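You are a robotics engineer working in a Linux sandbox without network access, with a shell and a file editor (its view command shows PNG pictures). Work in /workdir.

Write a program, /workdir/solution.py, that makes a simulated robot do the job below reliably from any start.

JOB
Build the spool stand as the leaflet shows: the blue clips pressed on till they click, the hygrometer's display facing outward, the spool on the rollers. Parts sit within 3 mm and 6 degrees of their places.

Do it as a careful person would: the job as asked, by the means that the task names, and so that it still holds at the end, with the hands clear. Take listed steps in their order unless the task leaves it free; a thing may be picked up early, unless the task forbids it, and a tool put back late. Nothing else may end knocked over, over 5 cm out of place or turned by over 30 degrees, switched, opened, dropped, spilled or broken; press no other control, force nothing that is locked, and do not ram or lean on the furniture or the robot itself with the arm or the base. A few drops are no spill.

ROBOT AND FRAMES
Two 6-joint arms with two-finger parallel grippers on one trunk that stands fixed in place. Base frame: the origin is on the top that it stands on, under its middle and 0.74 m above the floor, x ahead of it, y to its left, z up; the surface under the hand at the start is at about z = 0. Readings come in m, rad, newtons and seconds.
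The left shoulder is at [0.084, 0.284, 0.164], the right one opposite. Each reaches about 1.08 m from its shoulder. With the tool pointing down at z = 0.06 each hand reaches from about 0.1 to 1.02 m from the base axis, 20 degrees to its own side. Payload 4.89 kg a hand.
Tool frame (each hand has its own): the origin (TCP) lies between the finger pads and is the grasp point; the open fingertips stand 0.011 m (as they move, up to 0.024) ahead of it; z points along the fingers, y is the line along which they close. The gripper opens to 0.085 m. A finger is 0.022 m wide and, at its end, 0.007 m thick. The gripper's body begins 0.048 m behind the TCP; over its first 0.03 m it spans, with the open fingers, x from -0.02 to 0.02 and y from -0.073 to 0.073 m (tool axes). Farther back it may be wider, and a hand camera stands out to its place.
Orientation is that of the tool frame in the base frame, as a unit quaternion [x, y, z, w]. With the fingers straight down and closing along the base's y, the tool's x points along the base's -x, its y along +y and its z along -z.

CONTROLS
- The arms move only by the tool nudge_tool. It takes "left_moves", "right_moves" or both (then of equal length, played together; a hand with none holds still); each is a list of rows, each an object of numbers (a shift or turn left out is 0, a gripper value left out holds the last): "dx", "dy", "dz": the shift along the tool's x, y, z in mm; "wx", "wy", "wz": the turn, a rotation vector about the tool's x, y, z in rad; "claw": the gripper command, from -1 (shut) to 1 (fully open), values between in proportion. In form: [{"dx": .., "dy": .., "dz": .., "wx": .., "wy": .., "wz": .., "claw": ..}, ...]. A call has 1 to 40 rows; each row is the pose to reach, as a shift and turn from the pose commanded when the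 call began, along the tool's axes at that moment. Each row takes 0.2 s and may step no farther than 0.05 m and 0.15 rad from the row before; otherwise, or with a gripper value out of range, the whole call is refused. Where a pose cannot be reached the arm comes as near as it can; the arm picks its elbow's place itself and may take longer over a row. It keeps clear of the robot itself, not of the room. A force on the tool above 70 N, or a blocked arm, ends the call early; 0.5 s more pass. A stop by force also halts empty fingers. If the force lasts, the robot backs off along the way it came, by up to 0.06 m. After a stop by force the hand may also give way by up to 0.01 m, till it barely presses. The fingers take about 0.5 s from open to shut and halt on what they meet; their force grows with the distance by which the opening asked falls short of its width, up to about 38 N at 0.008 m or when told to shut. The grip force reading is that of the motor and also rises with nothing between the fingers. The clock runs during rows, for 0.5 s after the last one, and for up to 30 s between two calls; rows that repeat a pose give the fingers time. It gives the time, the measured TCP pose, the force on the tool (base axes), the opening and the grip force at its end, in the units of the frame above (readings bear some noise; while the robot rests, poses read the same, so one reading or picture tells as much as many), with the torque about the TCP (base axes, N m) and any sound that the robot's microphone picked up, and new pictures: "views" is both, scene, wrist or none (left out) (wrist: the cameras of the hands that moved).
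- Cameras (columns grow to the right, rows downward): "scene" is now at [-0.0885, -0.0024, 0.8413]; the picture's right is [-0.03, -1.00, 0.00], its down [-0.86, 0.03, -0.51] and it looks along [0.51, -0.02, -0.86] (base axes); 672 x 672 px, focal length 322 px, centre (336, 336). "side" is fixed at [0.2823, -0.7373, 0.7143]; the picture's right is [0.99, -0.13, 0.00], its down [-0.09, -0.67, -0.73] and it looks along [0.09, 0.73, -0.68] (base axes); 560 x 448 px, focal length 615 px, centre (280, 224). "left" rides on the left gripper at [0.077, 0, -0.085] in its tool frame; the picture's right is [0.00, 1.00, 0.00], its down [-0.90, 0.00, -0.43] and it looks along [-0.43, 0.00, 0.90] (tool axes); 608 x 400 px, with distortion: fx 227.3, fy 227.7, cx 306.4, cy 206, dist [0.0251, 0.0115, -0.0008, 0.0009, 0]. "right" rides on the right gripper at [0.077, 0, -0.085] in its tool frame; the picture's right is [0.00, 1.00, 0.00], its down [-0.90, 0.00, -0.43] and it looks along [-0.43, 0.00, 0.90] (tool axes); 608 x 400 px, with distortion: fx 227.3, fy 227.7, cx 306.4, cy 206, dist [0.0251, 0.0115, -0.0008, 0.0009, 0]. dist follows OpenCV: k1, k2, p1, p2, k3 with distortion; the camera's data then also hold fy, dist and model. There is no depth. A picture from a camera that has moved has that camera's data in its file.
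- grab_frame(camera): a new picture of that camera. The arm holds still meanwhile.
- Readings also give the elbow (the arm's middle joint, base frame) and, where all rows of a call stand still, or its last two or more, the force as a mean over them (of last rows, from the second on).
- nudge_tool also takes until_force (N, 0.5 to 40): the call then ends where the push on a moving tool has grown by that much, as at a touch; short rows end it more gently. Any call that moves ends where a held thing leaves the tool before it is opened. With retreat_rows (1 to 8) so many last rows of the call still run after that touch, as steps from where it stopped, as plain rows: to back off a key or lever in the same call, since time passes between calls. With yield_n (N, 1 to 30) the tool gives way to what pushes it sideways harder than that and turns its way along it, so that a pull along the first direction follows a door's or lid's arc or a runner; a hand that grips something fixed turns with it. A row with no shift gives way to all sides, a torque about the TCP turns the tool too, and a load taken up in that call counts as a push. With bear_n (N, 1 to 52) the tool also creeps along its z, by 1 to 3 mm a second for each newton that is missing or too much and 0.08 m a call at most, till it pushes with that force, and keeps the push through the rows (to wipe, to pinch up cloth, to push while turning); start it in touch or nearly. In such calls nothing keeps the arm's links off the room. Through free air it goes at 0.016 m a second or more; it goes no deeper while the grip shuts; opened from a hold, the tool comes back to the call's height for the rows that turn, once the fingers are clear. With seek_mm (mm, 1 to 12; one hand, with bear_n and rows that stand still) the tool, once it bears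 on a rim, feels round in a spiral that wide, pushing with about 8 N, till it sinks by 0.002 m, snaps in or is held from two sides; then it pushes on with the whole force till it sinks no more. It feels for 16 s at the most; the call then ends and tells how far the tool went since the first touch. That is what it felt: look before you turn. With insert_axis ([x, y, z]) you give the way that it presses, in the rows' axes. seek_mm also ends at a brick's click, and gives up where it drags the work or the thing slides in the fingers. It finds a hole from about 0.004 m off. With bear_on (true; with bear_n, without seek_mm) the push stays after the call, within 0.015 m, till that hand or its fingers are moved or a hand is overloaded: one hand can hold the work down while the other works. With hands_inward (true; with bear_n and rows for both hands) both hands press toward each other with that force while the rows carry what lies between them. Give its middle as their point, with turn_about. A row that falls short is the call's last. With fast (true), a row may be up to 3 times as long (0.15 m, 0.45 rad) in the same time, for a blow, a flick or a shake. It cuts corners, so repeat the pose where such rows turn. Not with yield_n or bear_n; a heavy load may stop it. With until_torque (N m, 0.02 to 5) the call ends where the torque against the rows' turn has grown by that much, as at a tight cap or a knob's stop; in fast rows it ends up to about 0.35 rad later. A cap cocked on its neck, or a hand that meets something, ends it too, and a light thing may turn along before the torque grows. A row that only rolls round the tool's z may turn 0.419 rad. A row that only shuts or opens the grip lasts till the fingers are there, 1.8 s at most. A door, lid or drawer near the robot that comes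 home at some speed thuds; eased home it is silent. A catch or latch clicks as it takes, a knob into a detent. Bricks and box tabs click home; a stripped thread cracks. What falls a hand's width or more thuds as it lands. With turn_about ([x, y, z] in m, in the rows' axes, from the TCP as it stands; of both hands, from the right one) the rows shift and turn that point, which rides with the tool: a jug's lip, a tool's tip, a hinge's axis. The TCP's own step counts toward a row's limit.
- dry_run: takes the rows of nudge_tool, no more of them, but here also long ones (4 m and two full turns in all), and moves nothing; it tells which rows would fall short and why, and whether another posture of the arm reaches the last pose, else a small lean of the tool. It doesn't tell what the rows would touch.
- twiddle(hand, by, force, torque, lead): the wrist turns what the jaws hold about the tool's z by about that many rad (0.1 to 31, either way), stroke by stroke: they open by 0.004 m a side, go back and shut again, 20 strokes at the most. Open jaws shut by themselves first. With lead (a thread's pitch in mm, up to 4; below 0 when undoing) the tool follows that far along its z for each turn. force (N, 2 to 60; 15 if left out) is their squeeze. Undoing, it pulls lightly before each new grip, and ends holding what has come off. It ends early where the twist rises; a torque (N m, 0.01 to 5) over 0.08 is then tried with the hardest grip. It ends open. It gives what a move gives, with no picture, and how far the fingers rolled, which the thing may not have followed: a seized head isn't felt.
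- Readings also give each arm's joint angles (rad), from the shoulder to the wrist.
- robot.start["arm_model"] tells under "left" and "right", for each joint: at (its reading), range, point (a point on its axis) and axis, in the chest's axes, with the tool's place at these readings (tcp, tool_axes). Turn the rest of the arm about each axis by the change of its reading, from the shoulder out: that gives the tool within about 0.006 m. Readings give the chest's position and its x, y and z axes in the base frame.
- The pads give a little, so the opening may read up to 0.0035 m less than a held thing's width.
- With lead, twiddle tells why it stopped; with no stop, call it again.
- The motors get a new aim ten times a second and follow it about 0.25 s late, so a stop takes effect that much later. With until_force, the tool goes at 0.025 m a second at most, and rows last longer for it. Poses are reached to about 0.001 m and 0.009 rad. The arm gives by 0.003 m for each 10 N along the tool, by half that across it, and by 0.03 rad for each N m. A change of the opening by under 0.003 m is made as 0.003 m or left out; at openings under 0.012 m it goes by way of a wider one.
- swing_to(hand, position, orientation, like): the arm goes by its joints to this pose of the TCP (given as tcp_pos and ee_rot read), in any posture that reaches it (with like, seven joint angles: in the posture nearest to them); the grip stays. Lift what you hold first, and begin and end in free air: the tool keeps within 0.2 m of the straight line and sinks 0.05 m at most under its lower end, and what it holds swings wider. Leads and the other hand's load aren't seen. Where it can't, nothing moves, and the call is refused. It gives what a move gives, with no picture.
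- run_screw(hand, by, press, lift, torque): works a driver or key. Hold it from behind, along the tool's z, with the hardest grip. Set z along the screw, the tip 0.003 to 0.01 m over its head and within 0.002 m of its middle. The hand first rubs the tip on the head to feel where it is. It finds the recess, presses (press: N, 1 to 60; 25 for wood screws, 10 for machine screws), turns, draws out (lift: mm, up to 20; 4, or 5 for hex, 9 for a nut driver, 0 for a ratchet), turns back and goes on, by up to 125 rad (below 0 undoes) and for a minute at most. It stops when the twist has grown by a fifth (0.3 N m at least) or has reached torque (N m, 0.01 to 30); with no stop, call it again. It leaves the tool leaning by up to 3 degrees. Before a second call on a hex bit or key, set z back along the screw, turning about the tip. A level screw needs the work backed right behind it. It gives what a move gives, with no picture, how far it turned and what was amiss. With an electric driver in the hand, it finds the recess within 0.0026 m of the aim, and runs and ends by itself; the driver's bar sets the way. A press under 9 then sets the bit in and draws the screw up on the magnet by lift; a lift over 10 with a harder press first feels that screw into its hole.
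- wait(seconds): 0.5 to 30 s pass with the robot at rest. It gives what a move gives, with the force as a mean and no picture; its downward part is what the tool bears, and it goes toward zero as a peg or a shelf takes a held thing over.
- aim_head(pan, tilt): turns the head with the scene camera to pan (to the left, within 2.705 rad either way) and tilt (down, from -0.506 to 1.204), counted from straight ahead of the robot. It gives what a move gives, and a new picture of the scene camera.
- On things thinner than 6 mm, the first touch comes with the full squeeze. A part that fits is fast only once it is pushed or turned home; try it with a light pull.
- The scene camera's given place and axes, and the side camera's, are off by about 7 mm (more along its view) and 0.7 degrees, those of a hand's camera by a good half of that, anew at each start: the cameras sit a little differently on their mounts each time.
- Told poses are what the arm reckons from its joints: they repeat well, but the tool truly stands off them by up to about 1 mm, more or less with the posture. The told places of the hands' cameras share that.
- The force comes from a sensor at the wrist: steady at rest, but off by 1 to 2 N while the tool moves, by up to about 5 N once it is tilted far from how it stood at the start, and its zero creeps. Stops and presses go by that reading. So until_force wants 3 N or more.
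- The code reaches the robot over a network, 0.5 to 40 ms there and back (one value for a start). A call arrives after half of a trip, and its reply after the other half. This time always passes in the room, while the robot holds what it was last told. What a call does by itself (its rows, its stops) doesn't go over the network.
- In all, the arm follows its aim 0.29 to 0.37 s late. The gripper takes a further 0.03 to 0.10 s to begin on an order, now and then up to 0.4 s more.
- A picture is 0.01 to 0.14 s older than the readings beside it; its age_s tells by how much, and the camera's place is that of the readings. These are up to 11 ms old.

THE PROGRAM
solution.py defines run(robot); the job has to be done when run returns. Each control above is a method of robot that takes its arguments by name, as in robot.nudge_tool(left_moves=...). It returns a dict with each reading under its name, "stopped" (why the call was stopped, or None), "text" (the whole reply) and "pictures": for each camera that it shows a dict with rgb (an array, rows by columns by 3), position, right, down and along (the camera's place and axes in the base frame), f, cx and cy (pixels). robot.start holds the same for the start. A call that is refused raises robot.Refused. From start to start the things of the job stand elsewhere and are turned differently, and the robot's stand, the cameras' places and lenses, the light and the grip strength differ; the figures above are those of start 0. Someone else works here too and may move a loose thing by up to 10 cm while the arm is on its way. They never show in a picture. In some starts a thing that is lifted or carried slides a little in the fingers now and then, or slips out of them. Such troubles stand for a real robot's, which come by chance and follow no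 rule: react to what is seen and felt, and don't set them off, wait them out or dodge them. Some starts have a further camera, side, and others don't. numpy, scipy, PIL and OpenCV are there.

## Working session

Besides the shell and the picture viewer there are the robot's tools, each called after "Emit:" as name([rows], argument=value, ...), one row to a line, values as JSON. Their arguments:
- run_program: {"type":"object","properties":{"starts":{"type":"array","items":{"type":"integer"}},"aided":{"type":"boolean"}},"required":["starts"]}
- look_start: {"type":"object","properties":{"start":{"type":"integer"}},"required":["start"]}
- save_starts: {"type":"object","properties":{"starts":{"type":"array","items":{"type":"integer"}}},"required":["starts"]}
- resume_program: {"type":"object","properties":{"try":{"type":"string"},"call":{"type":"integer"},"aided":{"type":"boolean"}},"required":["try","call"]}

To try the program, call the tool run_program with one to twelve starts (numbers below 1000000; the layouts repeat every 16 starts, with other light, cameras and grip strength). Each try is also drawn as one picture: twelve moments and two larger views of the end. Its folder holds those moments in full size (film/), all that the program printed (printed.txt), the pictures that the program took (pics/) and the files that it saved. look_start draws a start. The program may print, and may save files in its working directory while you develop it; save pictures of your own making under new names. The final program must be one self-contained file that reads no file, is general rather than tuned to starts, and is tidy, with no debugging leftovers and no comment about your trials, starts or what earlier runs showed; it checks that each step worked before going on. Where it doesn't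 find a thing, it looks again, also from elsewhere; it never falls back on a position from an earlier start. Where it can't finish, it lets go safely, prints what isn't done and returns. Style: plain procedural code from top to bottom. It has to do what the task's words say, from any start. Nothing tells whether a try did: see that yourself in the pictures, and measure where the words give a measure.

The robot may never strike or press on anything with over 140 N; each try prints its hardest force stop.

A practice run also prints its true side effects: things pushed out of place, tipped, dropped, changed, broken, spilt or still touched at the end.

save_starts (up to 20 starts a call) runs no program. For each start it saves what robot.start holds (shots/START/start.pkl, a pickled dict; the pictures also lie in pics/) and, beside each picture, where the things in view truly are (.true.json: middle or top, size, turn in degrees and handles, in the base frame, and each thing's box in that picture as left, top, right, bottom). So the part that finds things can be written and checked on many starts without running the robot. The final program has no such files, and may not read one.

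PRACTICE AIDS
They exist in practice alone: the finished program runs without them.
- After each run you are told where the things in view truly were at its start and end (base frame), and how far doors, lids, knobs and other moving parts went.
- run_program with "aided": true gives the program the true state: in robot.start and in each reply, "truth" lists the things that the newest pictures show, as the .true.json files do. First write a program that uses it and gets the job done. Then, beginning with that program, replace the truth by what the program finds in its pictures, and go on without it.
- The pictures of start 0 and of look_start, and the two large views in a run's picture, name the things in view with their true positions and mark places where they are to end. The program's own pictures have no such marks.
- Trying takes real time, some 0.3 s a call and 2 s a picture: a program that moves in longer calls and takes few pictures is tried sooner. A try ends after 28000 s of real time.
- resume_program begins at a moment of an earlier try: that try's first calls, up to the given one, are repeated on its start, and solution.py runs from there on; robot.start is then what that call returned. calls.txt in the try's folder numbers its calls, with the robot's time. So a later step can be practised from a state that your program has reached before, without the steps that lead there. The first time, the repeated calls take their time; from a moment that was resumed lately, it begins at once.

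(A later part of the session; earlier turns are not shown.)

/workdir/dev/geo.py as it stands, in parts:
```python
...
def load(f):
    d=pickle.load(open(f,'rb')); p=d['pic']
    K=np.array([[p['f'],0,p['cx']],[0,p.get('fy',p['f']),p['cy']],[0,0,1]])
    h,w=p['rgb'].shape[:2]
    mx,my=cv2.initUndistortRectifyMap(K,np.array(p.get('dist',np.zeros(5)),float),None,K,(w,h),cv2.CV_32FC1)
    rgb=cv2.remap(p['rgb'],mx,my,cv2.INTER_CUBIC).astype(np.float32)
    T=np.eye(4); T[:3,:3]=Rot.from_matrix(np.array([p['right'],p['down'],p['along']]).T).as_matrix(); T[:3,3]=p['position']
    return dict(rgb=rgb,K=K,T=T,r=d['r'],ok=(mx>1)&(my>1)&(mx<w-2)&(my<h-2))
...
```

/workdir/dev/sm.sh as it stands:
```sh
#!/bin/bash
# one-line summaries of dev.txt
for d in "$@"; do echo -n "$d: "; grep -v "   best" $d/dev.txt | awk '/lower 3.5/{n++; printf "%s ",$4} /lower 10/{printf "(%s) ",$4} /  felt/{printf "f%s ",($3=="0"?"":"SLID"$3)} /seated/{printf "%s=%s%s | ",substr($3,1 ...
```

Emit:
run_program(starts=[29,31,16,17,18,19])

```text
start 29: the program ran to its end; ended at 810 s after 486 calls; force stops 0; side effects: none; picture: runs/023_start29/film.png
truly, at the start (base frame, m): stand base middle [0.336, -0.035, 0.008], turned -9.0 degrees; orange side frame middle [0.417, 0.205, 0.033], turned -90.0 degrees; white roller middle [0.347, 0.244, 0.026], turned -90.0 degrees; orange side frame middle [0.463, 0.205, 0.033], turned -90.0 degrees; white roller middle [0.347, 0.164, 0.026], turned -90.0 degrees; green desiccant pod middle [0.27, -0.21, 0.022], turned 50.0 degrees; black hygrometer middle [0.131, -0.174, 0.019], turned 66.0 degrees; yellow filament eye middle [0.29, -0.432, 0.04], turned -64.0 degrees; small sample spool middle [0.457, -0.287, 0.084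], turned -107.0 degrees; blue axle clip middle [0.326, 0.386, 0.006], turned -161.0 degrees; blue axle clip middle [0.16, 0.04, 0.006], turned -174.0 degrees; blue axle clip middle [0.259, 0.381, 0.006], turned 158.0 degrees; blue axle clip middle [0.338, -0.215, 0.006], turned -97.0 degrees; leaflet middle [0.642, -0.165, 0.133], turned -85.0 degrees; spool rest middle [0.458, -0.285, 0.01], turned -107.0 degrees; parts board middle [0.365, 0.205, 0.009], turned -90.0 degrees
truly, at the end (base frame, m): stand base middle [0.337, -0.035, 0.008], turned -9.0 degrees; orange side frame middle [0.343, -0.001, 0.033], turned 171.0 degrees; white roller middle [0.297, -0.028, 0.048], turned 170.0 degrees; orange side frame middle [0.331, -0.068, 0.033], turned 171.0 degrees; white roller middle [0.376, -0.041, 0.048], turned 170.0 degrees; green desiccant pod middle [0.27, -0.21, 0.022], turned 50.0 degrees; black hygrometer middle [0.131, -0.174, 0.019], turned 66.0 degrees; yellow filament eye middle [0.29, -0.432, 0.04], turned -64.0 degrees; small sample spool middle [0.457, -0.287, 0.084], turned -107.0 degrees; blue axle clip middle [0.32, 0.439, 0.006], turned 180.0 degrees; blue axle clip middle [0.303, 0.005, 0.063], turned 171.0 degrees; blue axle clip middle [0.461, 0.439, 0.006], turned 0.0 degrees; parts board middle [0.365, 0.205, 0.009], turned -90.0 degrees
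Trying again: the right hand cannot get out of the way
Trying again: the right hand cannot get out of the way
Trying again: the right hand cannot get out of the way
Trying again: the right hand cannot get out of the way
Trying again: the right hand cannot get out of the way
Trying again: the right hand cannot get out of the way
Trying again: the right hand cannot get out of the way
Trying again: the right hand cannot get out of the way
Trying again: the right hand cannot get out of the way
Trying again: the right hand cannot get out of the way
Trying again: the right hand cannot get out of the way
Trying again: the right hand cannot get out of the way
Trying again: the right hand cannot get out of the way
Trying again: the right hand cannot get out of the way
Trying again: the right hand cannot get out of the way
Trying again: the right hand cannot get out of the way
Trying again: the right hand cannot get out of the way
Trying again: the right hand cannot get out of the way
Trying again: the right hand cannot get out of the way
Trying again: the right hand cannot get out of the way
Trying again: the right hand cannot get out of the way
Trying again: the right hand cannot get out of the way
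Trying again: the right hand cannot get out of the way
Trying again: the right hand cannot get out of the way
Trying again: the right hand cannot get out of the way
Trying again: the right hand cannot get out of the way
Cannot clear the hands: the left hand cannot get out of the way
Cannot clear the hands: the right hand cannot get out of the way
Not done: clip, clip, pod, hygrometer, eye, spool

start 31: the program ran to its end; ended at 996 s after 520 calls; force stops 0; side effects: none; picture: runs/023_start31/film.png
truly, at the start (base frame, m): stand base middle [0.401, -0.032, 0.008], turned -126.0 degrees; orange side frame middle [0.426, 0.313, 0.033], turned -82.0 degrees; white roller middle [0.351, 0.341, 0.026], turned -82.0 degrees; orange side frame middle [0.472, 0.32, 0.033], turned -82.0 degrees; white roller middle [0.363, 0.262, 0.026], turned -82.0 degrees; green desiccant pod middle [0.189, -0.123, 0.022], turned -120.0 degrees; black hygrometer middle [0.222, -0.066, 0.019], turned -14.0 degrees; yellow filament eye middle [0.235, -0.362, 0.04], turned -94.0 degrees; small sample spool middle [0.404, -0.278, 0.084], turned -91.0 degrees; blue axle clip middle [0.395, 0.125, 0.006], turned -60.0 degrees; blue axle clip middle [0.195, 0.434, 0.006], turned -102.0 degrees; blue axle clip middle [0.225, 0.126, 0.006], turned 71.0 degrees; blue axle clip middle [0.258, 0.044, 0.006], turned -18.0 degrees; leaflet middle [0.641, 0.01, 0.133], turned -87.0 degrees; spool rest middle [0.404, -0.276, 0.01], turned -91.0 degrees; parts board middle [0.375, 0.305, 0.009], turned -82.0 degrees
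truly, at the end (base frame, m): stand base middle [0.401, -0.031, 0.008], turned -126.0 degrees; orange side frame middle [0.429, -0.051, 0.033], turned -126.0 degrees; white roller middle [0.424, 0.002, 0.048], turned -126.0 degrees; orange side frame middle [0.374, -0.011, 0.033], turned -126.0 degrees; white roller middle [0.377, -0.063, 0.048], turned -126.0 degrees; green desiccant pod middle [0.458, 0.047, 0.028], turned -126.0 degrees; black hygrometer middle [0.323, -0.087, 0.025], turned -126.0 degrees; yellow filament eye middle [0.364, -0.123, 0.04], turned 53.0 degrees; small sample spool middle [0.401, -0.03, 0.116], turned -126.0 degrees; blue axle clip middle [0.452, -0.018, 0.063], turned 54.0 degrees; blue axle clip middle [0.397, 0.022, 0.063], turned 55.0 degrees; blue axle clip middle [0.35, -0.043, 0.063], turned 53.0 degrees; blue axle clip middle [0.405, -0.083, 0.063], turned 53.0 degrees; new hot end middle [0.338, 1.07, 0.029], turned -90.0 degrees
The spool stand is built.

start 16: the program ran to its end; ended at 871 s after 494 calls; force stops 0; side effects: none; picture: runs/023_start16/film.png
truly, at the start (base frame, m): stand base middle [0.436, -0.057, 0.008], turned 91.0 degrees; orange side frame middle [0.417, 0.205, 0.033], turned -90.0 degrees; white roller middle [0.347, 0.244, 0.026], turned -90.0 degrees; orange side frame middle [0.463, 0.205, 0.033], turned -90.0 degrees; white roller middle [0.347, 0.164, 0.026], turned -90.0 degrees; green desiccant pod middle [0.288, -0.234, 0.022], turned -89.0 degrees; black hygrometer middle [0.484, -0.22, 0.019], turned -113.0 degrees; yellow filament eye middle [0.194, -0.305, 0.04], turned -119.0 degrees; small sample spool middle [0.432, -0.335, 0.084], turned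 -93.0 degrees; blue axle clip middle [0.298, 0.396, 0.006], turned 85.0 degrees; blue axle clip middle [0.398, 0.372, 0.006], turned -22.0 degrees; blue axle clip middle [0.261, -0.024, 0.006], turned 116.0 degrees; blue axle clip middle [0.526, 0.273, 0.006], turned -144.0 degrees; leaflet middle [0.645, 0.013, 0.133], turned -88.0 degrees; spool rest middle [0.432, -0.333, 0.01], turned -93.0 degrees; parts board middle [0.365, 0.205, 0.009], turned -90.0 degrees
truly, at the end (base frame, m): stand base middle [0.436, -0.057, 0.008], turned 91.0 degrees; orange side frame middle [0.402, -0.058, 0.033], turned -89.0 degrees; white roller middle [0.437, -0.097, 0.048], turned -89.0 degrees; orange side frame middle [0.47, -0.056, 0.033], turned -89.0 degrees; white roller middle [0.435, -0.017, 0.048], turned -89.0 degrees; green desiccant pod middle [0.438, -0.152, 0.028], turned -89.0 degrees; black hygrometer middle [0.464, 0.035, 0.025], turned 91.0 degrees; yellow filament eye middle [0.41, 0.039, 0.04], turned -89.0 degrees; small sample spool middle [0.436, -0.057, 0.116], turned -89.0 degrees; blue axle clip middle [0.471, -0.096, 0.063], turned 91.0 degrees; blue axle clip middle [0.469, -0.016, 0.063], turned -90.0 degrees; blue axle clip middle [0.401, -0.018, 0.063], turned 91.0 degrees; blue axle clip middle [0.403, -0.098, 0.063], turned -89.0 degrees
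Trying again: the frame left the fingers
Trying again: the clip has slid in the fingers
Trying again: the clip left the fingers
The spool stand is built.

start 17: the program ran to its end; ended at 816 s after 436 calls; force stops 0; side effects: none; picture: runs/023_start17/film.png
truly, at the start (base frame, m): stand base middle [0.398, -0.025, 0.008], turned -153.0 degrees; orange side frame middle [0.417, 0.205, 0.033], turned -90.0 degrees; white roller middle [0.347, 0.244, 0.026], turned -90.0 degrees; orange side frame middle [0.463, 0.205, 0.033], turned -90.0 degrees; white roller middle [0.347, 0.164, 0.026], turned -90.0 degrees; green desiccant pod middle [0.195, -0.49, 0.022], turned -13.0 degrees; black hygrometer middle [0.123, -0.115, 0.019], turned -154.0 degrees; yellow filament eye middle [0.28, -0.394, 0.04], turned -113.0 degrees; small sample spool middle [0.351, -0.229, 0.084], turned -96.0 degrees; blue axle clip middle [0.5, 0.301, 0.006], turned 84.0 degrees; blue axle clip middle [0.208, -0.034, 0.006], turned -98.0 degrees; blue axle clip middle [0.183, 0.226, 0.006], turned 74.0 degrees; blue axle clip middle [0.141, -0.052, 0.006], turned -178.0 degrees; leaflet middle [0.658, -0.031, 0.133], turned -90.0 degrees; spool rest middle [0.351, -0.227, 0.01], turned -96.0 degrees; guide rest middle [0.28, -0.394, 0.007], turned -113.0 degrees
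truly, at the end (base frame, m): stand base middle [0.398, -0.025, 0.008], turned -153.0 degrees; orange side frame middle [0.413, -0.055, 0.033], turned -153.0 degrees; white roller middle [0.434, -0.006, 0.048], turned -153.0 degrees; orange side frame middle [0.383, 0.006, 0.033], turned -153.0 degrees; white roller middle [0.362, -0.043, 0.048], turned -153.0 degrees; green desiccant pod middle [0.483, 0.019, 0.028], turned 27.0 degrees; black hygrometer middle [0.303, -0.039, 0.025], turned -153.0 degrees; yellow filament eye middle [0.323, -0.09, 0.04], turned -154.0 degrees; small sample spool middle [0.398, -0.025, 0.116], turned -153.0 degrees; blue axle clip middle [0.418, 0.024, 0.063], turned 27.0 degrees; blue axle clip middle [0.378, -0.073, 0.063], turned 26.0 degrees; blue axle clip middle [0.347, -0.012, 0.063], turned 27.0 degrees; blue axle clip middle [0.449, -0.037, 0.063], turned -153.0 degrees
The spool stand is built.

start 18: the program ran to its end; ended at 913 s after 484 calls; force stops 0; side effects: none; picture: runs/023_start18/film.png
truly, at the start (base frame, m): stand base middle [0.253, -0.057, 0.008], turned 164.0 degrees; orange side frame middle [0.421, 0.152, 0.033], turned -91.0 degrees; white roller middle [0.352, 0.192, 0.026], turned -91.0 degrees; orange side frame middle [0.467, 0.151, 0.033], turned -91.0 degrees; white roller middle [0.35, 0.112, 0.026], turned -91.0 degrees; green desiccant pod middle [0.317, -0.217, 0.022], turned -108.0 degrees; black hygrometer middle [0.153, -0.18, 0.019], turned 58.0 degrees; yellow filament eye middle [0.244, -0.387, 0.04], turned -108.0 degrees; small sample spool middle [0.422, -0.35, 0.084], turned -98.0 degrees; blue axle clip middle [0.093, 0.054, 0.006], turned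 114.0 degrees; blue axle clip middle [0.424, 0.288, 0.006], turned -142.0 degrees; blue axle clip middle [0.195, 0.261, 0.006], turned -54.0 degrees; blue axle clip middle [0.19, 0.082, 0.006], turned 33.0 degrees; spool rest middle [0.422, -0.348, 0.01], turned -98.0 degrees; leaflet middle [0.617, 0.005, 0.133], turned -88.0 degrees; parts board middle [0.369, 0.153, 0.009], turned -91.0 degrees
truly, at the end (base frame, m): stand base middle [0.252, -0.057, 0.008], turned 165.0 degrees; orange side frame middle [0.244, -0.09, 0.033], turned 164.0 degrees; white roller middle [0.292, -0.067, 0.048], turned 165.0 degrees; orange side frame middle [0.262, -0.024, 0.033], turned 165.0 degrees; white roller middle [0.214, -0.046, 0.048], turned 165.0 degrees; green desiccant pod middle [0.345, -0.082, 0.028], turned -15.0 degrees; black hygrometer middle [0.172, -0.004, 0.025], turned 165.0 degrees; yellow filament eye middle [0.153, -0.055, 0.04], turned -14.0 degrees; small sample spool middle [0.252, -0.057, 0.116], turned -15.0 degrees; blue axle clip middle [0.282, -0.101, 0.063], turned -16.0 degrees; blue axle clip middle [0.3, -0.035, 0.063], turned -16.0 degrees; blue axle clip middle [0.223, -0.013, 0.063], turned -15.0 degrees; blue axle clip middle [0.205, -0.079, 0.063], turned -16.0 degrees
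Trying again: the clip has slid in the fingers
The spool stand is built.

start 19: the program ran to its end; ended at 1163 s after 611 calls; force stops 0; side effects: none; picture: runs/023_start19/film.png
truly, at the start (base frame, m): stand base middle [0.341, 0.009, 0.008], turned -85.0 degrees; orange side frame middle [0.417, 0.255, 0.033], turned -90.0 degrees; white roller middle [0.347, 0.294, 0.026], turned -90.0 degrees; orange side frame middle [0.463, 0.255, 0.033], turned -90.0 degrees; white roller middle [0.347, 0.214, 0.026], turned -90.0 degrees; green desiccant pod middle [0.229, -0.101, 0.022], turned 121.0 degrees; black hygrometer middle [0.274, -0.334, 0.019], turned 146.0 degrees; yellow filament eye middle [0.333, -0.248, 0.04], turned -108.0 degrees; small sample spool middle [0.45, -0.285, 0.084], turned -124.0 degrees; blue axle clip middle [0.18, 0.131, 0.006], turned -33.0 degrees; blue axle clip middle [0.561, 0.255, 0.006], turned -74.0 degrees; blue axle clip middle [0.248, 0.06, 0.006], turned -82.0 degrees; blue axle clip middle [0.471, 0.05, 0.006], turned 7.0 degrees; leaflet middle [0.637, -0.035, 0.133], turned -92.0 degrees; spool rest middle [0.451, -0.284, 0.01], turned -124.0 degrees; parts board middle [0.365, 0.255, 0.009], turned -90.0 degrees
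truly, at the end (base frame, m): stand base middle [0.341, 0.009, 0.008], turned -85.0 degrees; orange side frame middle [0.375, 0.011, 0.033], turned -85.0 degrees; white roller middle [0.339, 0.049, 0.048], turned -85.0 degrees; orange side frame middle [0.307, 0.006, 0.033], turned -85.0 degrees; white roller middle [0.345, -0.032, 0.048], turned -85.0 degrees; green desiccant pod middle [0.334, 0.104, 0.028], turned 95.0 degrees; black hygrometer middle [0.319, -0.084, 0.025], turned -85.0 degrees; yellow filament eye middle [0.373, -0.085, 0.04], turned -85.0 degrees; small sample spool middle [0.341, 0.009, 0.116], turned -85.0 degrees; blue axle clip middle [0.311, -0.034, 0.063], turned -85.0 degrees; blue axle clip middle [0.304, 0.046, 0.063], turned -85.0 degrees; blue axle clip middle [0.372, 0.051, 0.063], turned 95.0 degrees; blue axle clip middle [0.378, -0.029, 0.063], turned 94.0 degrees
Trying again: the clip is not seen in its place
The spool stand is built.
```

```bash
cd /workdir && bash dev/sm.sh runs/023_* | cut -c1-900 | grep -v "cannot get out" ; grep -v "   best" runs/023_start29/dev.txt | grep -n -m1 -B40 "cannot get out" | cut -c1-200
```

```text
runs/023_start16: -0.0 fram=0.94 | 
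   T@122 frame left the fingers 0.83; fram=0.9 | -0.2 roll=0.82 | -0.2 roll=0.85 | 1.2 clip=0.85 | p0.0 | 7.1 8.5 
   T@243 clip has slid in the; 6.2 7.7 f 2.3 clip=0.82 | p0.0 | 
   T@288 clip left the fingers 0.88; -0.1 clip=0.89 | p0.1 | 5.4 6.3 f 5.7 5.9 5.6 5.2 (None) clip=0.89 | p-0.2 | -0.1 pod=0.82 | 0.1 hygr=0.91 | -0.2 eye=0.88 | -0.0 spoo=0.93 | 
runs/023_start17: 0.3 fram=0.95 | 8.9 9.9 f 0.0 fram=0.95 | -0.2 roll=0.84 | -0.4 roll=0.81 | 1.5 clip=0.87 | p1.2 | 5.8 6.9 f 5.6 5.9 1.6 clip=0.85 | p1.4 | 1.8 clip=0.85 | p1.2 | 2.0 clip=0.84 | p1.1 | 8.7 9.7 f 8.5 (-0.3) pod=0.9 | 14.4 15.7 fSLID5.7 0.2 hygr=0.78 | -0.1 eye=0.95 | 0.2 spoo=0.91 | 
runs/023_start18: -0.2 fram=0.94 | 0.1 fram=0.93 | 0.0 roll=0.81 | -0.5 roll=0.79 | 1.9 clip=0.93 | p1.0 | 6.1 8.3 
   T@229 clip has slid in the; 6.6 8.1 f 6.6 7.3 7.4 7.4 7.2 6.6 6.4 6.6 8.2 7.9 f 7.2 2.8 (2.6) clip=0.86 | p1.1 | 0.2 clip=0.87 | p-0.7 | 0.3 clip=0.93 | p-0.7 | 0.1 pod=0.79 | 9.1 9.9 f 9.0 0.2 hygr=0.81 | 9.3 10.4 f 0.6 eye=0.84 | 0.4 spoo=0.89 | 
runs/023_start19: 0.1 fram=0.91 | 0.1 fram=0.92 | -0.1 roll=0.81 | 0.1 roll=0.83 | 6.9 8.1 f 7.0 6.7 7.6 2.7 (2.7) clip=0.82 | p2.5 | 6.3 7.9 f 6.6 6.7 6.0 6.6 6.4 2.4 clip=0.81 | p2.4 | 3.6 (2.9) clip=0.0NO | 
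   T@314 clip is not seen in; D 0.0 5.7 7.0 f 5.6 5.4 1.9 clip=0.81 | p-0.1 | 6.0 7.2 f 5.9 5.6 6.0 5.6 6.4 5.7 6.2 5.3 (1.6) clip=0.84 | p2.5 | 8.7 9.5 f 8.7 8.1 (-0.4) pod=0.85 | 9.3 9.7 f 8.4 (-0.4) hygr=0.82 | 9.0 10.0 f -0.1 eye=0.82 | 0.1 spoo=0.91 | 
runs/023_start29: 9.0 9.7 f 8.4 (-0.5) fram=0.92 | 8.7 (7.7) 9.5 f 8.6 (8.3) 8.8 8.9 9.0 8.7 (5.8) 12.2 fSLID2.2 2.4 fram=0.87 | -0.6 roll=0.77 | -0.4 roll=0.76 | D 0.1 2.0 clip=0.91 | p-0.6 | 5.9 7.0 f 5.9 6.3 6.7 5.6 6.4 6.5 7.0 6.0 7.1 1.7 clip=0.8 | p1.3 | D -0.1 
runs/023_start31: -0.1 fram=0.95 | 8.3 (None) fram=0.94 | -0.7 roll=0.81 | -0.1 roll=0.83 | 5.3 (0.5) clip=0.85 | p-0.7 | 0.9 clip=0.78 | p-0.6 | 1.3 clip=0.73 | p-0.7 | D 0.1 1.2 clip=0.91 | p-0.7 | 10.1 9.5 f 10.1 10.1 9.9 10.0 9.9 10.0 10.1 9.9 9.9 10.0 9.9 9.8 9.9 9.7 9.9 9.9 9.9 9.8 9.9 9.9 10.2 10.1 10.0 9.9 9.9 9.9 9.8 10.0 9.9 9.7 9.9 9.7 9.1 9.9 9.7 8.3 (0.0) pod=0.84 | 8.6 (None) hygr=0.85 | -0.6 eye=0.91 | 0.2 spoo=0.91 | 
68-241   refit clip [ 160.1   38.3    5.7 -173.7    0.    90. ] 0.85 
69-243   picked gap 22.0
70-247   in hand [0.2 0.1 0.1] [ 0. -0. -0.] 0.63 
71-247   refit base [336.8 -34.8   0.   -9.3  -0.    0. ] 0.84 
72-249   lower 3.5 2.0 [0.5 0.3]
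73-252   seated clip True 0.91 
74-256   lower 4 -0.6 [0.2 0.6]
75-261   REPLY snap None
76-262   pressed
77-271 inspect clip [257.9 379.9   5.7 156.8   0.   90. ] 
78-271 plan clip ('left', 0, 67, 22, 45)
79-277   refit clip [258.  379.8   5.7 156.5   0.   90. ] 0.77 
80-279   refit clip [257.8 379.1   5.7 156.8   0.   90. ] 0.9 
81-281   picked gap 22.0
82-284   in hand [-0.6  0.  -0.3] [-0.   0.1  0. ] 0.79 
83-284   refit base [337.3 -34.2   0.   -9.3  -0.    0. ] 0.84 
84-286   lower 3.5 5.9 [-0.4 -0.3]
85-288   lower 3.5 7.0 [0.2 0.1]
86-288   felt 0
87-290   lower 3.5 5.9 [-0.7 -0. ]
88-292   lower 3.5 6.3 [-0.  -0.2]
89-294   lower 3.5 6.7 [ 0.1 -0.5]
90-296   lower 3.5 5.6 [-0.7 -0.2]
91-298   lower 3.5 6.4 [ 0.3 -0.2]
92-300   lower 3.5 6.5 [ 0.1 -0.2]
93-302   lower 3.5 7.0 [-0.4 -0.3]
94-304   lower 3.5 6.0 [-0.2 -0. ]
95-306   lower 3.5 7.1 [-0.1  0.1]
96-308   lower 3.5 1.7 [-0.  -0.2]
97-311   seated clip True 0.8 
98-315   lower 4 1.3 [-0.  -0.1]
99-318   REPLY snap None
100-319   pressed
101-326 inspect clip [ 327.4  384.1    5.7 -160.9    0.    90. ] 
102-326 plan clip None
103-326 detour ('right', 1, 18, 22, '[320.  437.4   5.8 180.    0.   90. ]')
104-333   refit clip [ 326.7  384.3    5.7 -161.3    0.    90. ] 0.94 
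105-335   refit clip [ 326.6  384.3    5.7 -161.7   -0.    90. ] 0.92 
106-337   picked gap 22.0
107-341   lower 3.5 -0.1 [-0.3 -0.6]
108:348 TROUBLE the right hand cannot get out of the way 0.92
```

View /workdir/runs/023_start29/film.png

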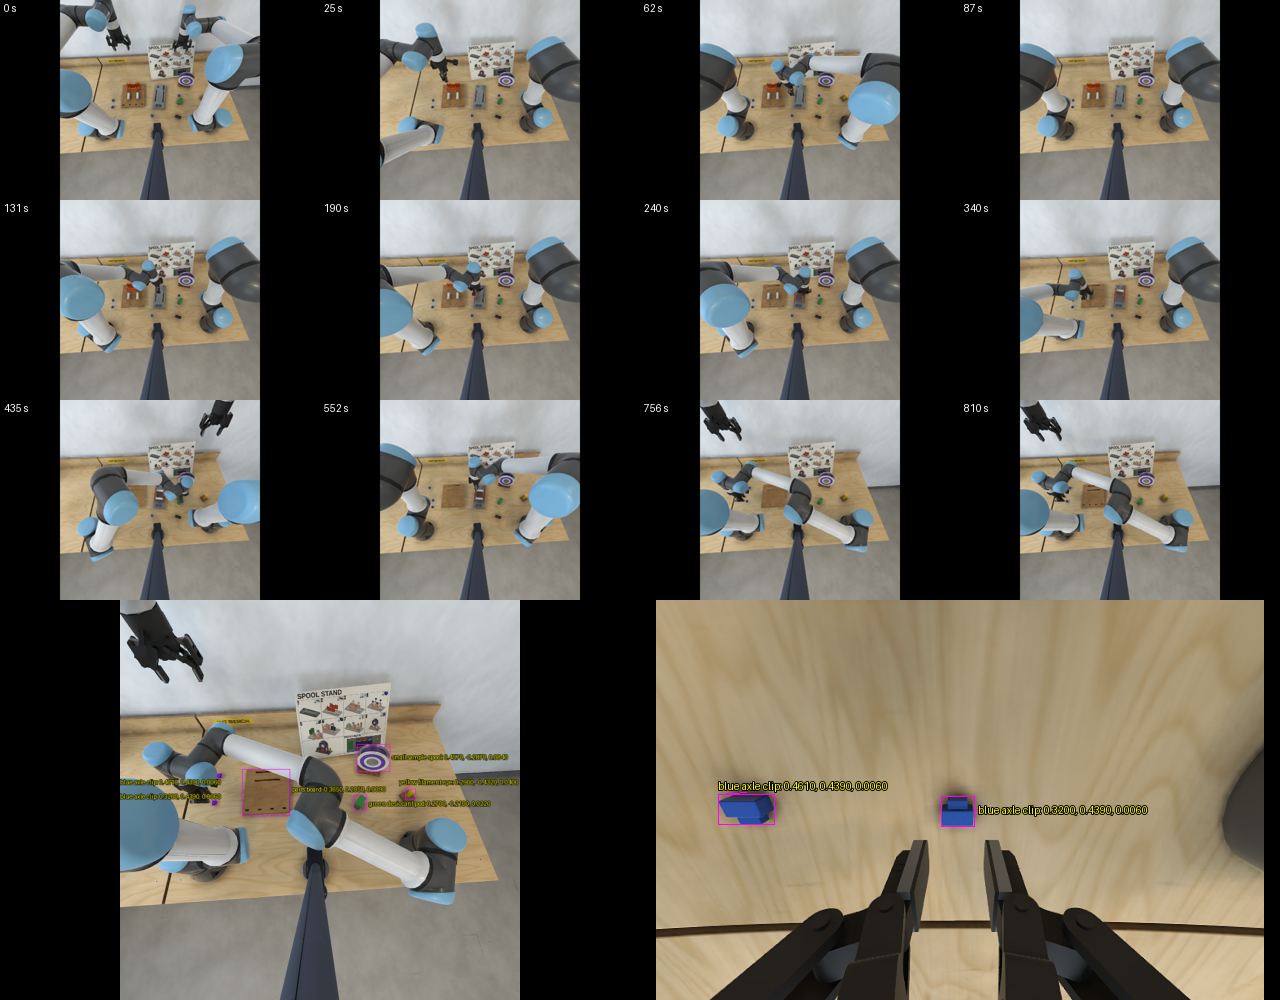

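```bash
cd /workdir && cat dev/rp.py | head -40; cat dev/rf.py; python3 - <<'E'
import pickle
L=pickle.load(open('runs/023_start29/log.pkl','rb'))
for i in range(326,362):
    n,kw,r=L[i]
    print(i,n,[(k,len(v)) for k,v in kw.items() if 'moves' in k], r.get('text','')[:330].replace('\n',' ') if n=='dry_run' else (r.get('right_tcp_pos'),r.get('left_tcp_pos')))
E
```

```text
import pickle,glob,sys,time,os,json
os.chdir("/workdir"); sys.path.insert(0,"/workdir")
for f in sorted(glob.glob('src/p*.py')): exec(compile(open(f).read(),f,'exec'))
np.set_printoptions(precision=2,suppress=True,linewidth=200)
def load_log(n):
    d=n if os.path.isdir(str(n)) else glob.glob(f'runs/{int(n):03d}_*')[0]
    return pickle.load(open(d+'/log.pkl','rb'))
def fat(r):
    r=dict(r); r['pictures']={k:{a:(cv2.imdecode(b,1) if a=='rgb' else b) for a,b in p.items()} for k,p in r.get('pictures',{}).items()}; return r
def reset(): STATE.clear(); THINGS.clear()
def all_views(L,upto=999):
    read_arms(L[0][2]); V=[]
    for i,(name,kw,r) in enumerate(L[1:],1):
        if 'left_tcp_pos' in r: note(r)
        if name=='grab_frame' and kw['camera'] in HANDS and len(V)<upto:
            V.append(view_of(kw['camera'],fat(r)['pictures'][kw['camera']])); V[-1]['call']=i; V[-1]['truth']=r.get('truth')
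    return V
def draw(view,items=None,scale=1,mask=True,crop=None):
    im=view['rgb'].copy()
    if mask: im[~view['free']]=im[~view['free']]*0.5+[100,0,100]
    o=np.zeros(2); size=(int(608*scale),int(400*scale))
    if crop is not None: size=(crop[1],crop[1]); o=pixels(view,crop[0])-crop[1]/2/scale
    im=cv2.warpAffine(im,np.array([[scale,0,-o[0]*scale],[0,scale,-o[1]*scale]]),size,flags=cv2.INTER_CUBIC).clip(0,255).astype(np.uint8)
    for th,T in (items if items is not None else [(t,t['pose']) for t in others()]):
        if KINDS[th['kind']]['colour'] is None: P=apply(T,KINDS[th['kind']]['edges'][::3,0])
        else: P=find_edges(view,th,T,2)[0]
        for u in pixels(view,P): cv2.circle(im,tuple(((u-o)*scale).round().clip(-9,9999).astype(int)),0 if scale<2 else 1,(0,255,0) if th['kind']!='pod' else (255,0,0),-1)
    return im[::-1,::-1]
def sheet(ims,cols,out='pics/a.png'):
    ims=list(ims)
    while len(ims)%cols: ims.append(ims[0]*0)
    cv2.imwrite(out,np.vstack([np.hstack(ims[j:j+cols]) for j in range(0,len(ims),cols)])[...,::-1])
def show(T): return str(np.r_[T[:3,3],Rotation.from_matrix(T[:3,:3]).as_euler('ZYX',degrees=True)].round(2))
def restore(L,i):
    """state as it was at picture call i; gives the view"""
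    d=L[i][2]['dev']; import copy; d=copy.deepcopy(d)
    if ('foot','left') not in STATE: read_arms(L[0][2] if 'arm_model' in L[0][2] else pickle.load(open('shots/0/start.pkl','rb')))
    STATE.update(d['state']); THINGS[:]=d['things']; [t.setdefault('fell',False) for t in THINGS]; [t.update(seat=[x[1] for x in STEPS if np.allclose(x[1],t['seat'],atol=2)][0]) for t in THINGS if t['seat'] is not None]; h=L[i][1]['camera']
    v=view_of(h,fat(L[i][2])['pictures'][h]); v['call']=i; v['truth']=L[i][2].get('truth'); v['caller']=d['caller']; return v
def pics(L): return [i for i,e in enumerate(L) if e[0]=='grab_frame' and 'dev' in e[2]]
exec(open('/workdir/dev/nw.py').read().split("if __name__")[0])
import re
names=('shoulder','upper','fore','wrist','flange','body')
def gaps(h,T,gap):
    q=joints_for(h,T)
    if q is None: return None
    own=dict(zip(names,arm_spheres(h,q))); own['fing']=moved(T,finger_spheres(gap)); oth=dict(zip(['o'+n for n in names],arm_spheres(OTHER[h],STATE['joints',OTHER[h]]))); oth['pole']=POLE
    G={(a,b):sphere_gap(own[a],own[b]) for a in('wrist','flange','body','fing') for b in('shoulder','upper')}
    G.update({(a,'fore'):sphere_gap(own[a],own['fore']) for a in('body','fing')})
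    G.update({(a,b):sphere_gap(own[a],oth[b]) for a in('upper','fore','wrist','flange','body','fing') for b in oth})
    k=sorted(G,key=G.get)[:2]; return ' '.join(f"{a}-{b} {G[a,b]:.0f}" for a,b in k)
for d in sys.argv[1:]:
    L=load_log(d); P=pics(L); seen=set()
    for i,(n,kw,r) in enumerate(L):
        if n=='dry_run' and 'fall short' in r['text']:
            at(L,[p for p in P if p<i][-1],i); h=[x for x in HANDS if x+'_moves' in kw][0]; row=int(re.search(r'\(row (\d+)',r['text']).group(1)); out=[]
            for k in (row-2,row-1):
                m=kw[h+'_moves'][max(k,0)]; T=STATE['tool',h]@pose([m['dx'],m['dy'],m['dz']],[m['wx'],m['wy'],m['wz']]); out.append(gaps(h,T,STATE['gap',h]))
            key=tuple((T[:3,3]/25).round())
            if key not in seen: seen.add(key); print(d[-7:],i,h[0],re.search(r'\(row \d+: (.*?)[;)]',r['text']).group(1)[-22:],re.search(r'short by [^;)]*',r['text']).group(0)[9:],'|',out[0],'|',out[1],show(T))
326 grab_frame [] (None, None)
327 dry_run [('left_moves', 14)] every row is in reach
328 nudge_tool [('left_moves', 16)] ([0.2512, -0.7601, 0.3306], [0.471, 0.3297, 0.4793])
329 dry_run [('right_moves', 30)] every row is in reach
330 nudge_tool [('right_moves', 40)] ([0.4627, 0.1053, 0.2142], [0.4711, 0.3298, 0.4792])
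331 nudge_tool [('right_moves', 14)] ([0.3896, 0.3134, 0.1364], [0.471, 0.3298, 0.4792])
332 nudge_tool [('right_moves', 8)] ([0.3245, 0.3889, 0.0878], [0.471, 0.3298, 0.4792])
333 grab_frame [] (None, None)
334 nudge_tool [('right_moves', 16)] ([0.3246, 0.3898, 0.0277], [0.4711, 0.3298, 0.4792])
335 grab_frame [] (None, None)
336 nudge_tool [('right_moves', 3)] ([0.3245, 0.3898, 0.0279], [0.4711, 0.3298, 0.4792])
337 nudge_tool [('right_moves', 7)] ([0.3244, 0.3897, 0.0875], [0.4711, 0.3298, 0.4792])
338 dry_run [('right_moves', 3)] every row is in reach
339 nudge_tool [('right_moves', 5)] ([0.3196, 0.443, 0.0582], [0.471, 0.3298, 0.4792])
340 nudge_tool [('right_moves', 6)] ([0.32, 0.4428, 0.0463], [0.471, 0.3298, 0.4792])
341 nudge_tool [('right_moves', 32)] ([0.3197, 0.4426, 0.0278], [0.4711, 0.3298, 0.4792])
342 nudge_tool [('right_moves', 3)] ([0.3197, 0.4426, 0.0277], [0.4711, 0.3298, 0.4792])
343 nudge_tool [('right_moves', 6)] ([0.3197, 0.4428, 0.0726], [0.4711, 0.3298, 0.4792])
344 dry_run [('right_moves', 29)] right hand would fall short: row 6, 7, 8, 9, 10, 11, 12, 13, 14, 15, 16, 17, 18, 19, 20, 21, 22, 23, 24, 25, 26, 27, 28, 29 (row 6: the arm would meet the other arm; short by 0.041 m and 0.227 rad; another posture of the arm reaches the last pose)
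345 dry_run [('right_moves', 25)] right hand would fall short: row 4, 5, 6, 7, 8, 9, 10, 11, 12, 13, 14, 15, 16, 17, 18, 19, 20, 21, 22, 23, 24, 25 (row 4: the arm would meet the other arm; short by 0.022 m and 0.052 rad; another posture of the arm reaches the last pose)
346 dry_run [('right_moves', 26)] right hand would fall short: row 4, 5, 6, 7, 8, 9, 10, 11, 12, 13, 14, 15, 16, 17, 18, 19, 20, 21, 22, 23, 24, 25, 26 (row 4: the arm would meet the other arm; short by 0.059 m and 0.157 rad; another posture of the arm reaches the last pose)
347 dry_run [('right_moves', 23)] right hand would fall short: row 4, 5, 6, 7, 8, 9 (row 4: the arm would meet the other arm; short by 0.059 m and 0.122 rad; another posture of the arm reaches the last pose)
348 dry_run [('right_moves', 28)] right hand would fall short: row 4, 5, 6, 7, 8, 9, 10, 11, 12, 13, 14, 15, 16, 17, 18, 19, 20, 21, 22, 23, 24, 25, 26, 27, 28 (row 4: the arm would meet the other arm; short by 0.05 m and 0.052 rad; another posture of the arm reaches the last pose)
349 dry_run [('right_moves', 29)] right hand would fall short: row 6, 7, 8, 9, 10, 11, 12, 13, 14, 15, 16, 17, 18, 19, 20, 21, 22, 23, 24, 25, 26, 27, 28, 29 (row 6: the arm would meet the other arm; short by 0.041 m and 0.227 rad; another posture of the arm reaches the last pose)
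350 dry_run [('right_moves', 25)] right hand would fall short: row 4, 5, 6, 7, 8, 9, 10, 11, 12, 13, 14, 15, 16, 17, 18, 19, 20, 21, 22, 23, 24, 25 (row 4: the arm would meet the other arm; short by 0.022 m and 0.052 rad; another posture of the arm reaches the last pose)
351 dry_run [('right_moves', 26)] right hand would fall short: row 4, 5, 6, 7, 8, 9, 10, 11, 12, 13, 14, 15, 16, 17, 18, 19, 20, 21, 22, 23, 24, 25, 26 (row 4: the arm would meet the other arm; short by 0.059 m and 0.157 rad; another posture of the arm reaches the last pose)
352 dry_run [('right_moves', 23)] right hand would fall short: row 4, 5, 6, 7, 8, 9 (row 4: the arm would meet the other arm; short by 0.059 m and 0.122 rad; another posture of the arm reaches the last pose)
353 dry_run [('right_moves', 28)] right hand would fall short: row 4, 5, 6, 7, 8, 9, 10, 11, 12, 13, 14, 15, 16, 17, 18, 19, 20, 21, 22, 23, 24, 25, 26, 27, 28 (row 4: the arm would meet the other arm; short by 0.05 m and 0.052 rad; another posture of the arm reaches the last pose)
354 dry_run [('right_moves', 29)] right hand would fall short: row 6, 7, 8, 9, 10, 11, 12, 13, 14, 15, 16, 17, 18, 19, 20, 21, 22, 23, 24, 25, 26, 27, 28, 29 (row 6: the arm would meet the other arm; short by 0.041 m and 0.227 rad; another posture of the arm reaches the last pose)
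355 dry_run [('right_moves', 25)] right hand would fall short: row 4, 5, 6, 7, 8, 9, 10, 11, 12, 13, 14, 15, 16, 17, 18, 19, 20, 21, 22, 23, 24, 25 (row 4: the arm would meet the other arm; short by 0.022 m and 0.052 rad; another posture of the arm reaches the last pose)
356 dry_run [('right_moves', 26)] right hand would fall short: row 4, 5, 6, 7, 8, 9, 10, 11, 12, 13, 14, 15, 16, 17, 18, 19, 20, 21, 22, 23, 24, 25, 26 (row 4: the arm would meet the other arm; short by 0.059 m and 0.157 rad; another posture of the arm reaches the last pose)
357 dry_run [('right_moves', 23)] right hand would fall short: row 4, 5, 6, 7, 8, 9 (row 4: the arm would meet the other arm; short by 0.059 m and 0.122 rad; another posture of the arm reaches the last pose)
358 dry_run [('right_moves', 28)] right hand would fall short: row 4, 5, 6, 7, 8, 9, 10, 11, 12, 13, 14, 15, 16, 17, 18, 19, 20, 21, 22, 23, 24, 25, 26, 27, 28 (row 4: the arm would meet the other arm; short by 0.05 m and 0.052 rad; another posture of the arm reaches the last pose)
359 dry_run [('right_moves', 29)] right hand would fall short: row 6, 7, 8, 9, 10, 11, 12, 13, 14, 15, 16, 17, 18, 19, 20, 21, 22, 23, 24, 25, 26, 27, 28, 29 (row 6: the arm would meet the other arm; short by 0.041 m and 0.227 rad; another posture of the arm reaches the last pose)
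360 dry_run [('right_moves', 25)] right hand would fall short: row 4, 5, 6, 7, 8, 9, 10, 11, 12, 13, 14, 15, 16, 17, 18, 19, 20, 21, 22, 23, 24, 25 (row 4: the arm would meet the other arm; short by 0.022 m and 0.052 rad; another posture of the arm reaches the last pose)
361 dry_run [('right_moves', 26)] right hand would fall short: row 4, 5, 6, 7, 8, 9, 10, 11, 12, 13, 14, 15, 16, 17, 18, 19, 20, 21, 22, 23, 24, 25, 26 (row 4: the arm would meet the other arm; short by 0.059 m and 0.157 rad; another posture of the arm reaches the last pose)
```

```bash
cd /workdir && cat dev/nw.py; python3 dev/rf.py runs/023_* 2>&1 | cut -c1-260
```

```text
exec(open('/workdir/dev/rp.py').read())
import warnings; warnings.simplefilter('ignore')
def at(L,i,j):
    reset(); restore(L,pics(L)[0]); v=restore(L,i)
    for k in range(i,j+1):
        if 'left_tcp_pos' in L[k][2]: note(L[k][2])
    for h in HANDS: STATE['aim',h]=STATE['tool',h]
    return v
def why(hand,T,gap=OPEN,n=8):
    gap = None if STATE["load", hand] else gap
    start, width = STATE["aim", hand], STATE["gap", hand] if gap is None else gap
    a,b=room_now(hand, start, width), room_now(hand, T, width); print('ends',a,b,'q',joints_for(hand,start),joints_for(hand,T))
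    need = np.minimum(np.minimum(a,b) - 1, [12, 10, 6])
    for k,(rise, crossing, descent) in enumerate(ways_to(hand, start, T)):
        if k<n: print(k,[np.min([room_now(hand,U,width) for U in leg],axis=0).round() if leg else None for leg in (rise,crossing,descent)])
    print('ways',k+1)
if __name__=='__main__':
    L=load_log('runs/019_start5')
    v=at(L,296,298); part=min([t for t in things('clip') if t['seat'] is None],key=lambda t:np.linalg.norm(pixels(v,t['pose'][:3,3])-v['centre']))
    print(show(part['pose'])); base=things('base')[0]; seat=open_steps()[0][1]
    plan,rest=plan_detour(part,[base['pose']@t for t in twins('clip',seat)]); print(plan['hand'],plan['park'],plan['cost'])
    T=raised(part['pose']@plan['grasp']['tool'],HOVER); print(show(T)); why(plan['hand'],T,plan['grasp']['opening'])
    v=at(L,538,538); h='left'; load=STATE['load',h]; base=things('base')[0]; name,seat,entry=open_steps()[0]
    T=raised(base['pose']@seat@inv(load['held']),entry+25); print(show(T),lean(T)); why(h,T)
start29 344 r uld meet the other arm 0.041 m and 0.227 rad | flange-obody 58 body-fore 61 | flange-obody 45 body-fore 61 [ 458.86  274.94  180.46 -165.55    0.05  179.88]
start29 345 r uld meet the other arm 0.022 m and 0.052 rad | body-fore 61 flange-obody 75 | flange-obody 46 body-fore 61 [ 478.8   301.42  173.48 -117.14    0.13  179.95]
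start29 346 r uld meet the other arm 0.059 m and 0.157 rad | flange-obody 56 body-fore 61 | flange-obody 39 body-fore 61 [ 501.84  278.68  189.69 -132.71    0.12  179.92]
start29 347 r uld meet the other arm 0.059 m and 0.122 rad | flange-obody 51 body-fore 61 | flange-obody 41 body-fore 61 [ 437.43  248.01  205.75 -121.43    0.11  179.95]
start29 348 r uld meet the other arm 0.05 m and 0.052 rad | flange-obody 57 body-fore 61 | flange-obody 39 body-fore 61 [ 514.38  293.1   190.2  -108.11    0.14  179.98]
start29 474 l uld meet the other arm 0.01 m and 0.035 rad | upper-owrist -4 upper-obody 45 | upper-owrist -9 upper-obody 42 [ 301.5   733.32  348.75 -109.41   -0.08  179.78]
start29 480 l uld meet the other arm 0.052 m and 0.209 rad | body-ofore 20 fing-ofore 26 | body-ofore 17 fing-ofore 18 [ 507.47  225.29  248.18   97.77   -0.03 -179.77]
start31 280 r uld meet the other arm 0.064 m and 0.105 rad | flange-obody 50 body-fore 64 | flange-obody 50 body-fore 65 [411.95 299.37 180.51 -34.26   7.97 179.11]
start31 281 r uld meet the other arm 0.036 m and 0.122 rad | flange-obody 60 body-fore 64 | flange-obody 58 body-fore 64 [397.55 285.91 181.   -63.31   5.89 175.74]
```

```bash
cd /workdir && grep -v "   best" runs/023_start31/dev.txt | grep -A52 "inspect pod" | cut -c1-150 | awk '/lower/{printf "%s%s%s%s ", $4,$5,$6,$7; next} {print}'; grep calib runs/023_start31/dev.txt; echo; grep -v "   best" runs/023_start19/dev.txt | awk '$1>296 && $1<345' | cut -c1-150
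```

```text
338 inspect pod [ 189.6 -122.3   -0.  -119.5   -0.    -0. ] 
338 plan pod ('left', 0, 1, 28, 0)
341   refit pod [ 189.6 -122.5   -0.  -119.6   -0.    -0. ] 0.88 
343   refit pod [ 190.1 -123.1   -0.  -119.8   -0.    -0. ] 0.93 
345   picked gap 27.9
348   in hand [0.1 0.7 0.2] [0.  0.3 0.1] 0.87 
348   refit base [ 400.6  -31.5   -0.  -125.4    0.     0. ] 0.6 
10.1[0.1-0.2] 9.5[-0.0.2] 352   felt 0
10.1[0.1-0.6] 10.1[-0.1-0.2] 9.9[-0.-0.5] 10.0[-0.2-0.] 9.9[0.-0.3] 10.0[0.4-0.2] 10.1[0.1-0.2] 9.9[0.3-0.5] 9.9[-0.4-0.2] 10.0[0.3-0. 9.9[0.4-0.5] 9.8[-0.10.1] 9.9[-0.5-0.1] 9.7[0.2-0.4] 9.9[0.0.] 9.9[-0.4-0.1] 9.9[-0.6-0.] 9.8[-0.10.4] 9.9[-0.3-0.] 9.9[0.0.1] 10.2[0.2-0.4] 10.1[0.1-0.3] 10.0[0.30.1] 9.9[0.10.] 9.9[-0.3-0.1] 9.9[-0.6-0.1] 9.8[0.20.] 10.0[-0.20.] 9.9[-0.50.2] 9.7[0.10.3] 9.9[-0.20.] 9.7[0.10.1] 9.1[0.6-0.2] 9.9[-0.2-0.3] 9.7[0.1-0.3] 8.3[0.2-0.6] 0.0[0.5-0.7] 428   seated pod True 0.84 
434 inspect hygrometer [222.9 -65.6  -0.  -14.2  -0.   -0. ] 
434 plan hygrometer ('left', 0, 2, 14, 0)
438   refit hygrometer [222.9 -65.7  -0.  -14.3  -0.    0. ] 0.9 
440   refit hygrometer [223.  -65.9  -0.  -14.3  -0.    0. ] 0.91 
442   picked gap 14.0
60 calib right True [-3.26  2.97 -4.65] [ 0.79  0.43 -0.54] [ 0.02 -0.03  0.8 ] [ 400.9  -31.7    0.  -126.     0.     0. ]
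84 calib left True [-0.85  3.37 -0.32] [ 0.1   0.15 -0.15] [ 0.5  -0.99 -1.34] [ 400.9  -31.6    0.  -126.     0.     0. ]

297 inspect clip [181.5 133.3   5.8 -31.9  -0.   90. ] 
297 plan clip ('left', 0, 66, 22, 45)
300   refit clip [181.2 133.5   5.8 -32.   -0.   90. ] 0.55 
302   refit clip [182.1 135.6   5.8 -32.4   0.   90. ] 0.54 
304   picked gap 22.0
308   in hand [-2.1 -0.  -0.4] [-0.  0.  0.] 0.7 
308   refit base [341.7   9.6   0.  -84.9   0.    0. ] 0.69 
310   lower 3.5 3.6 [ 0.2 -0.1]
311   lower 10 2.9 [0.5 0.1]
314   seated clip False 0.0 
314 TROUBLE the clip is not seen in its place 0.0
```

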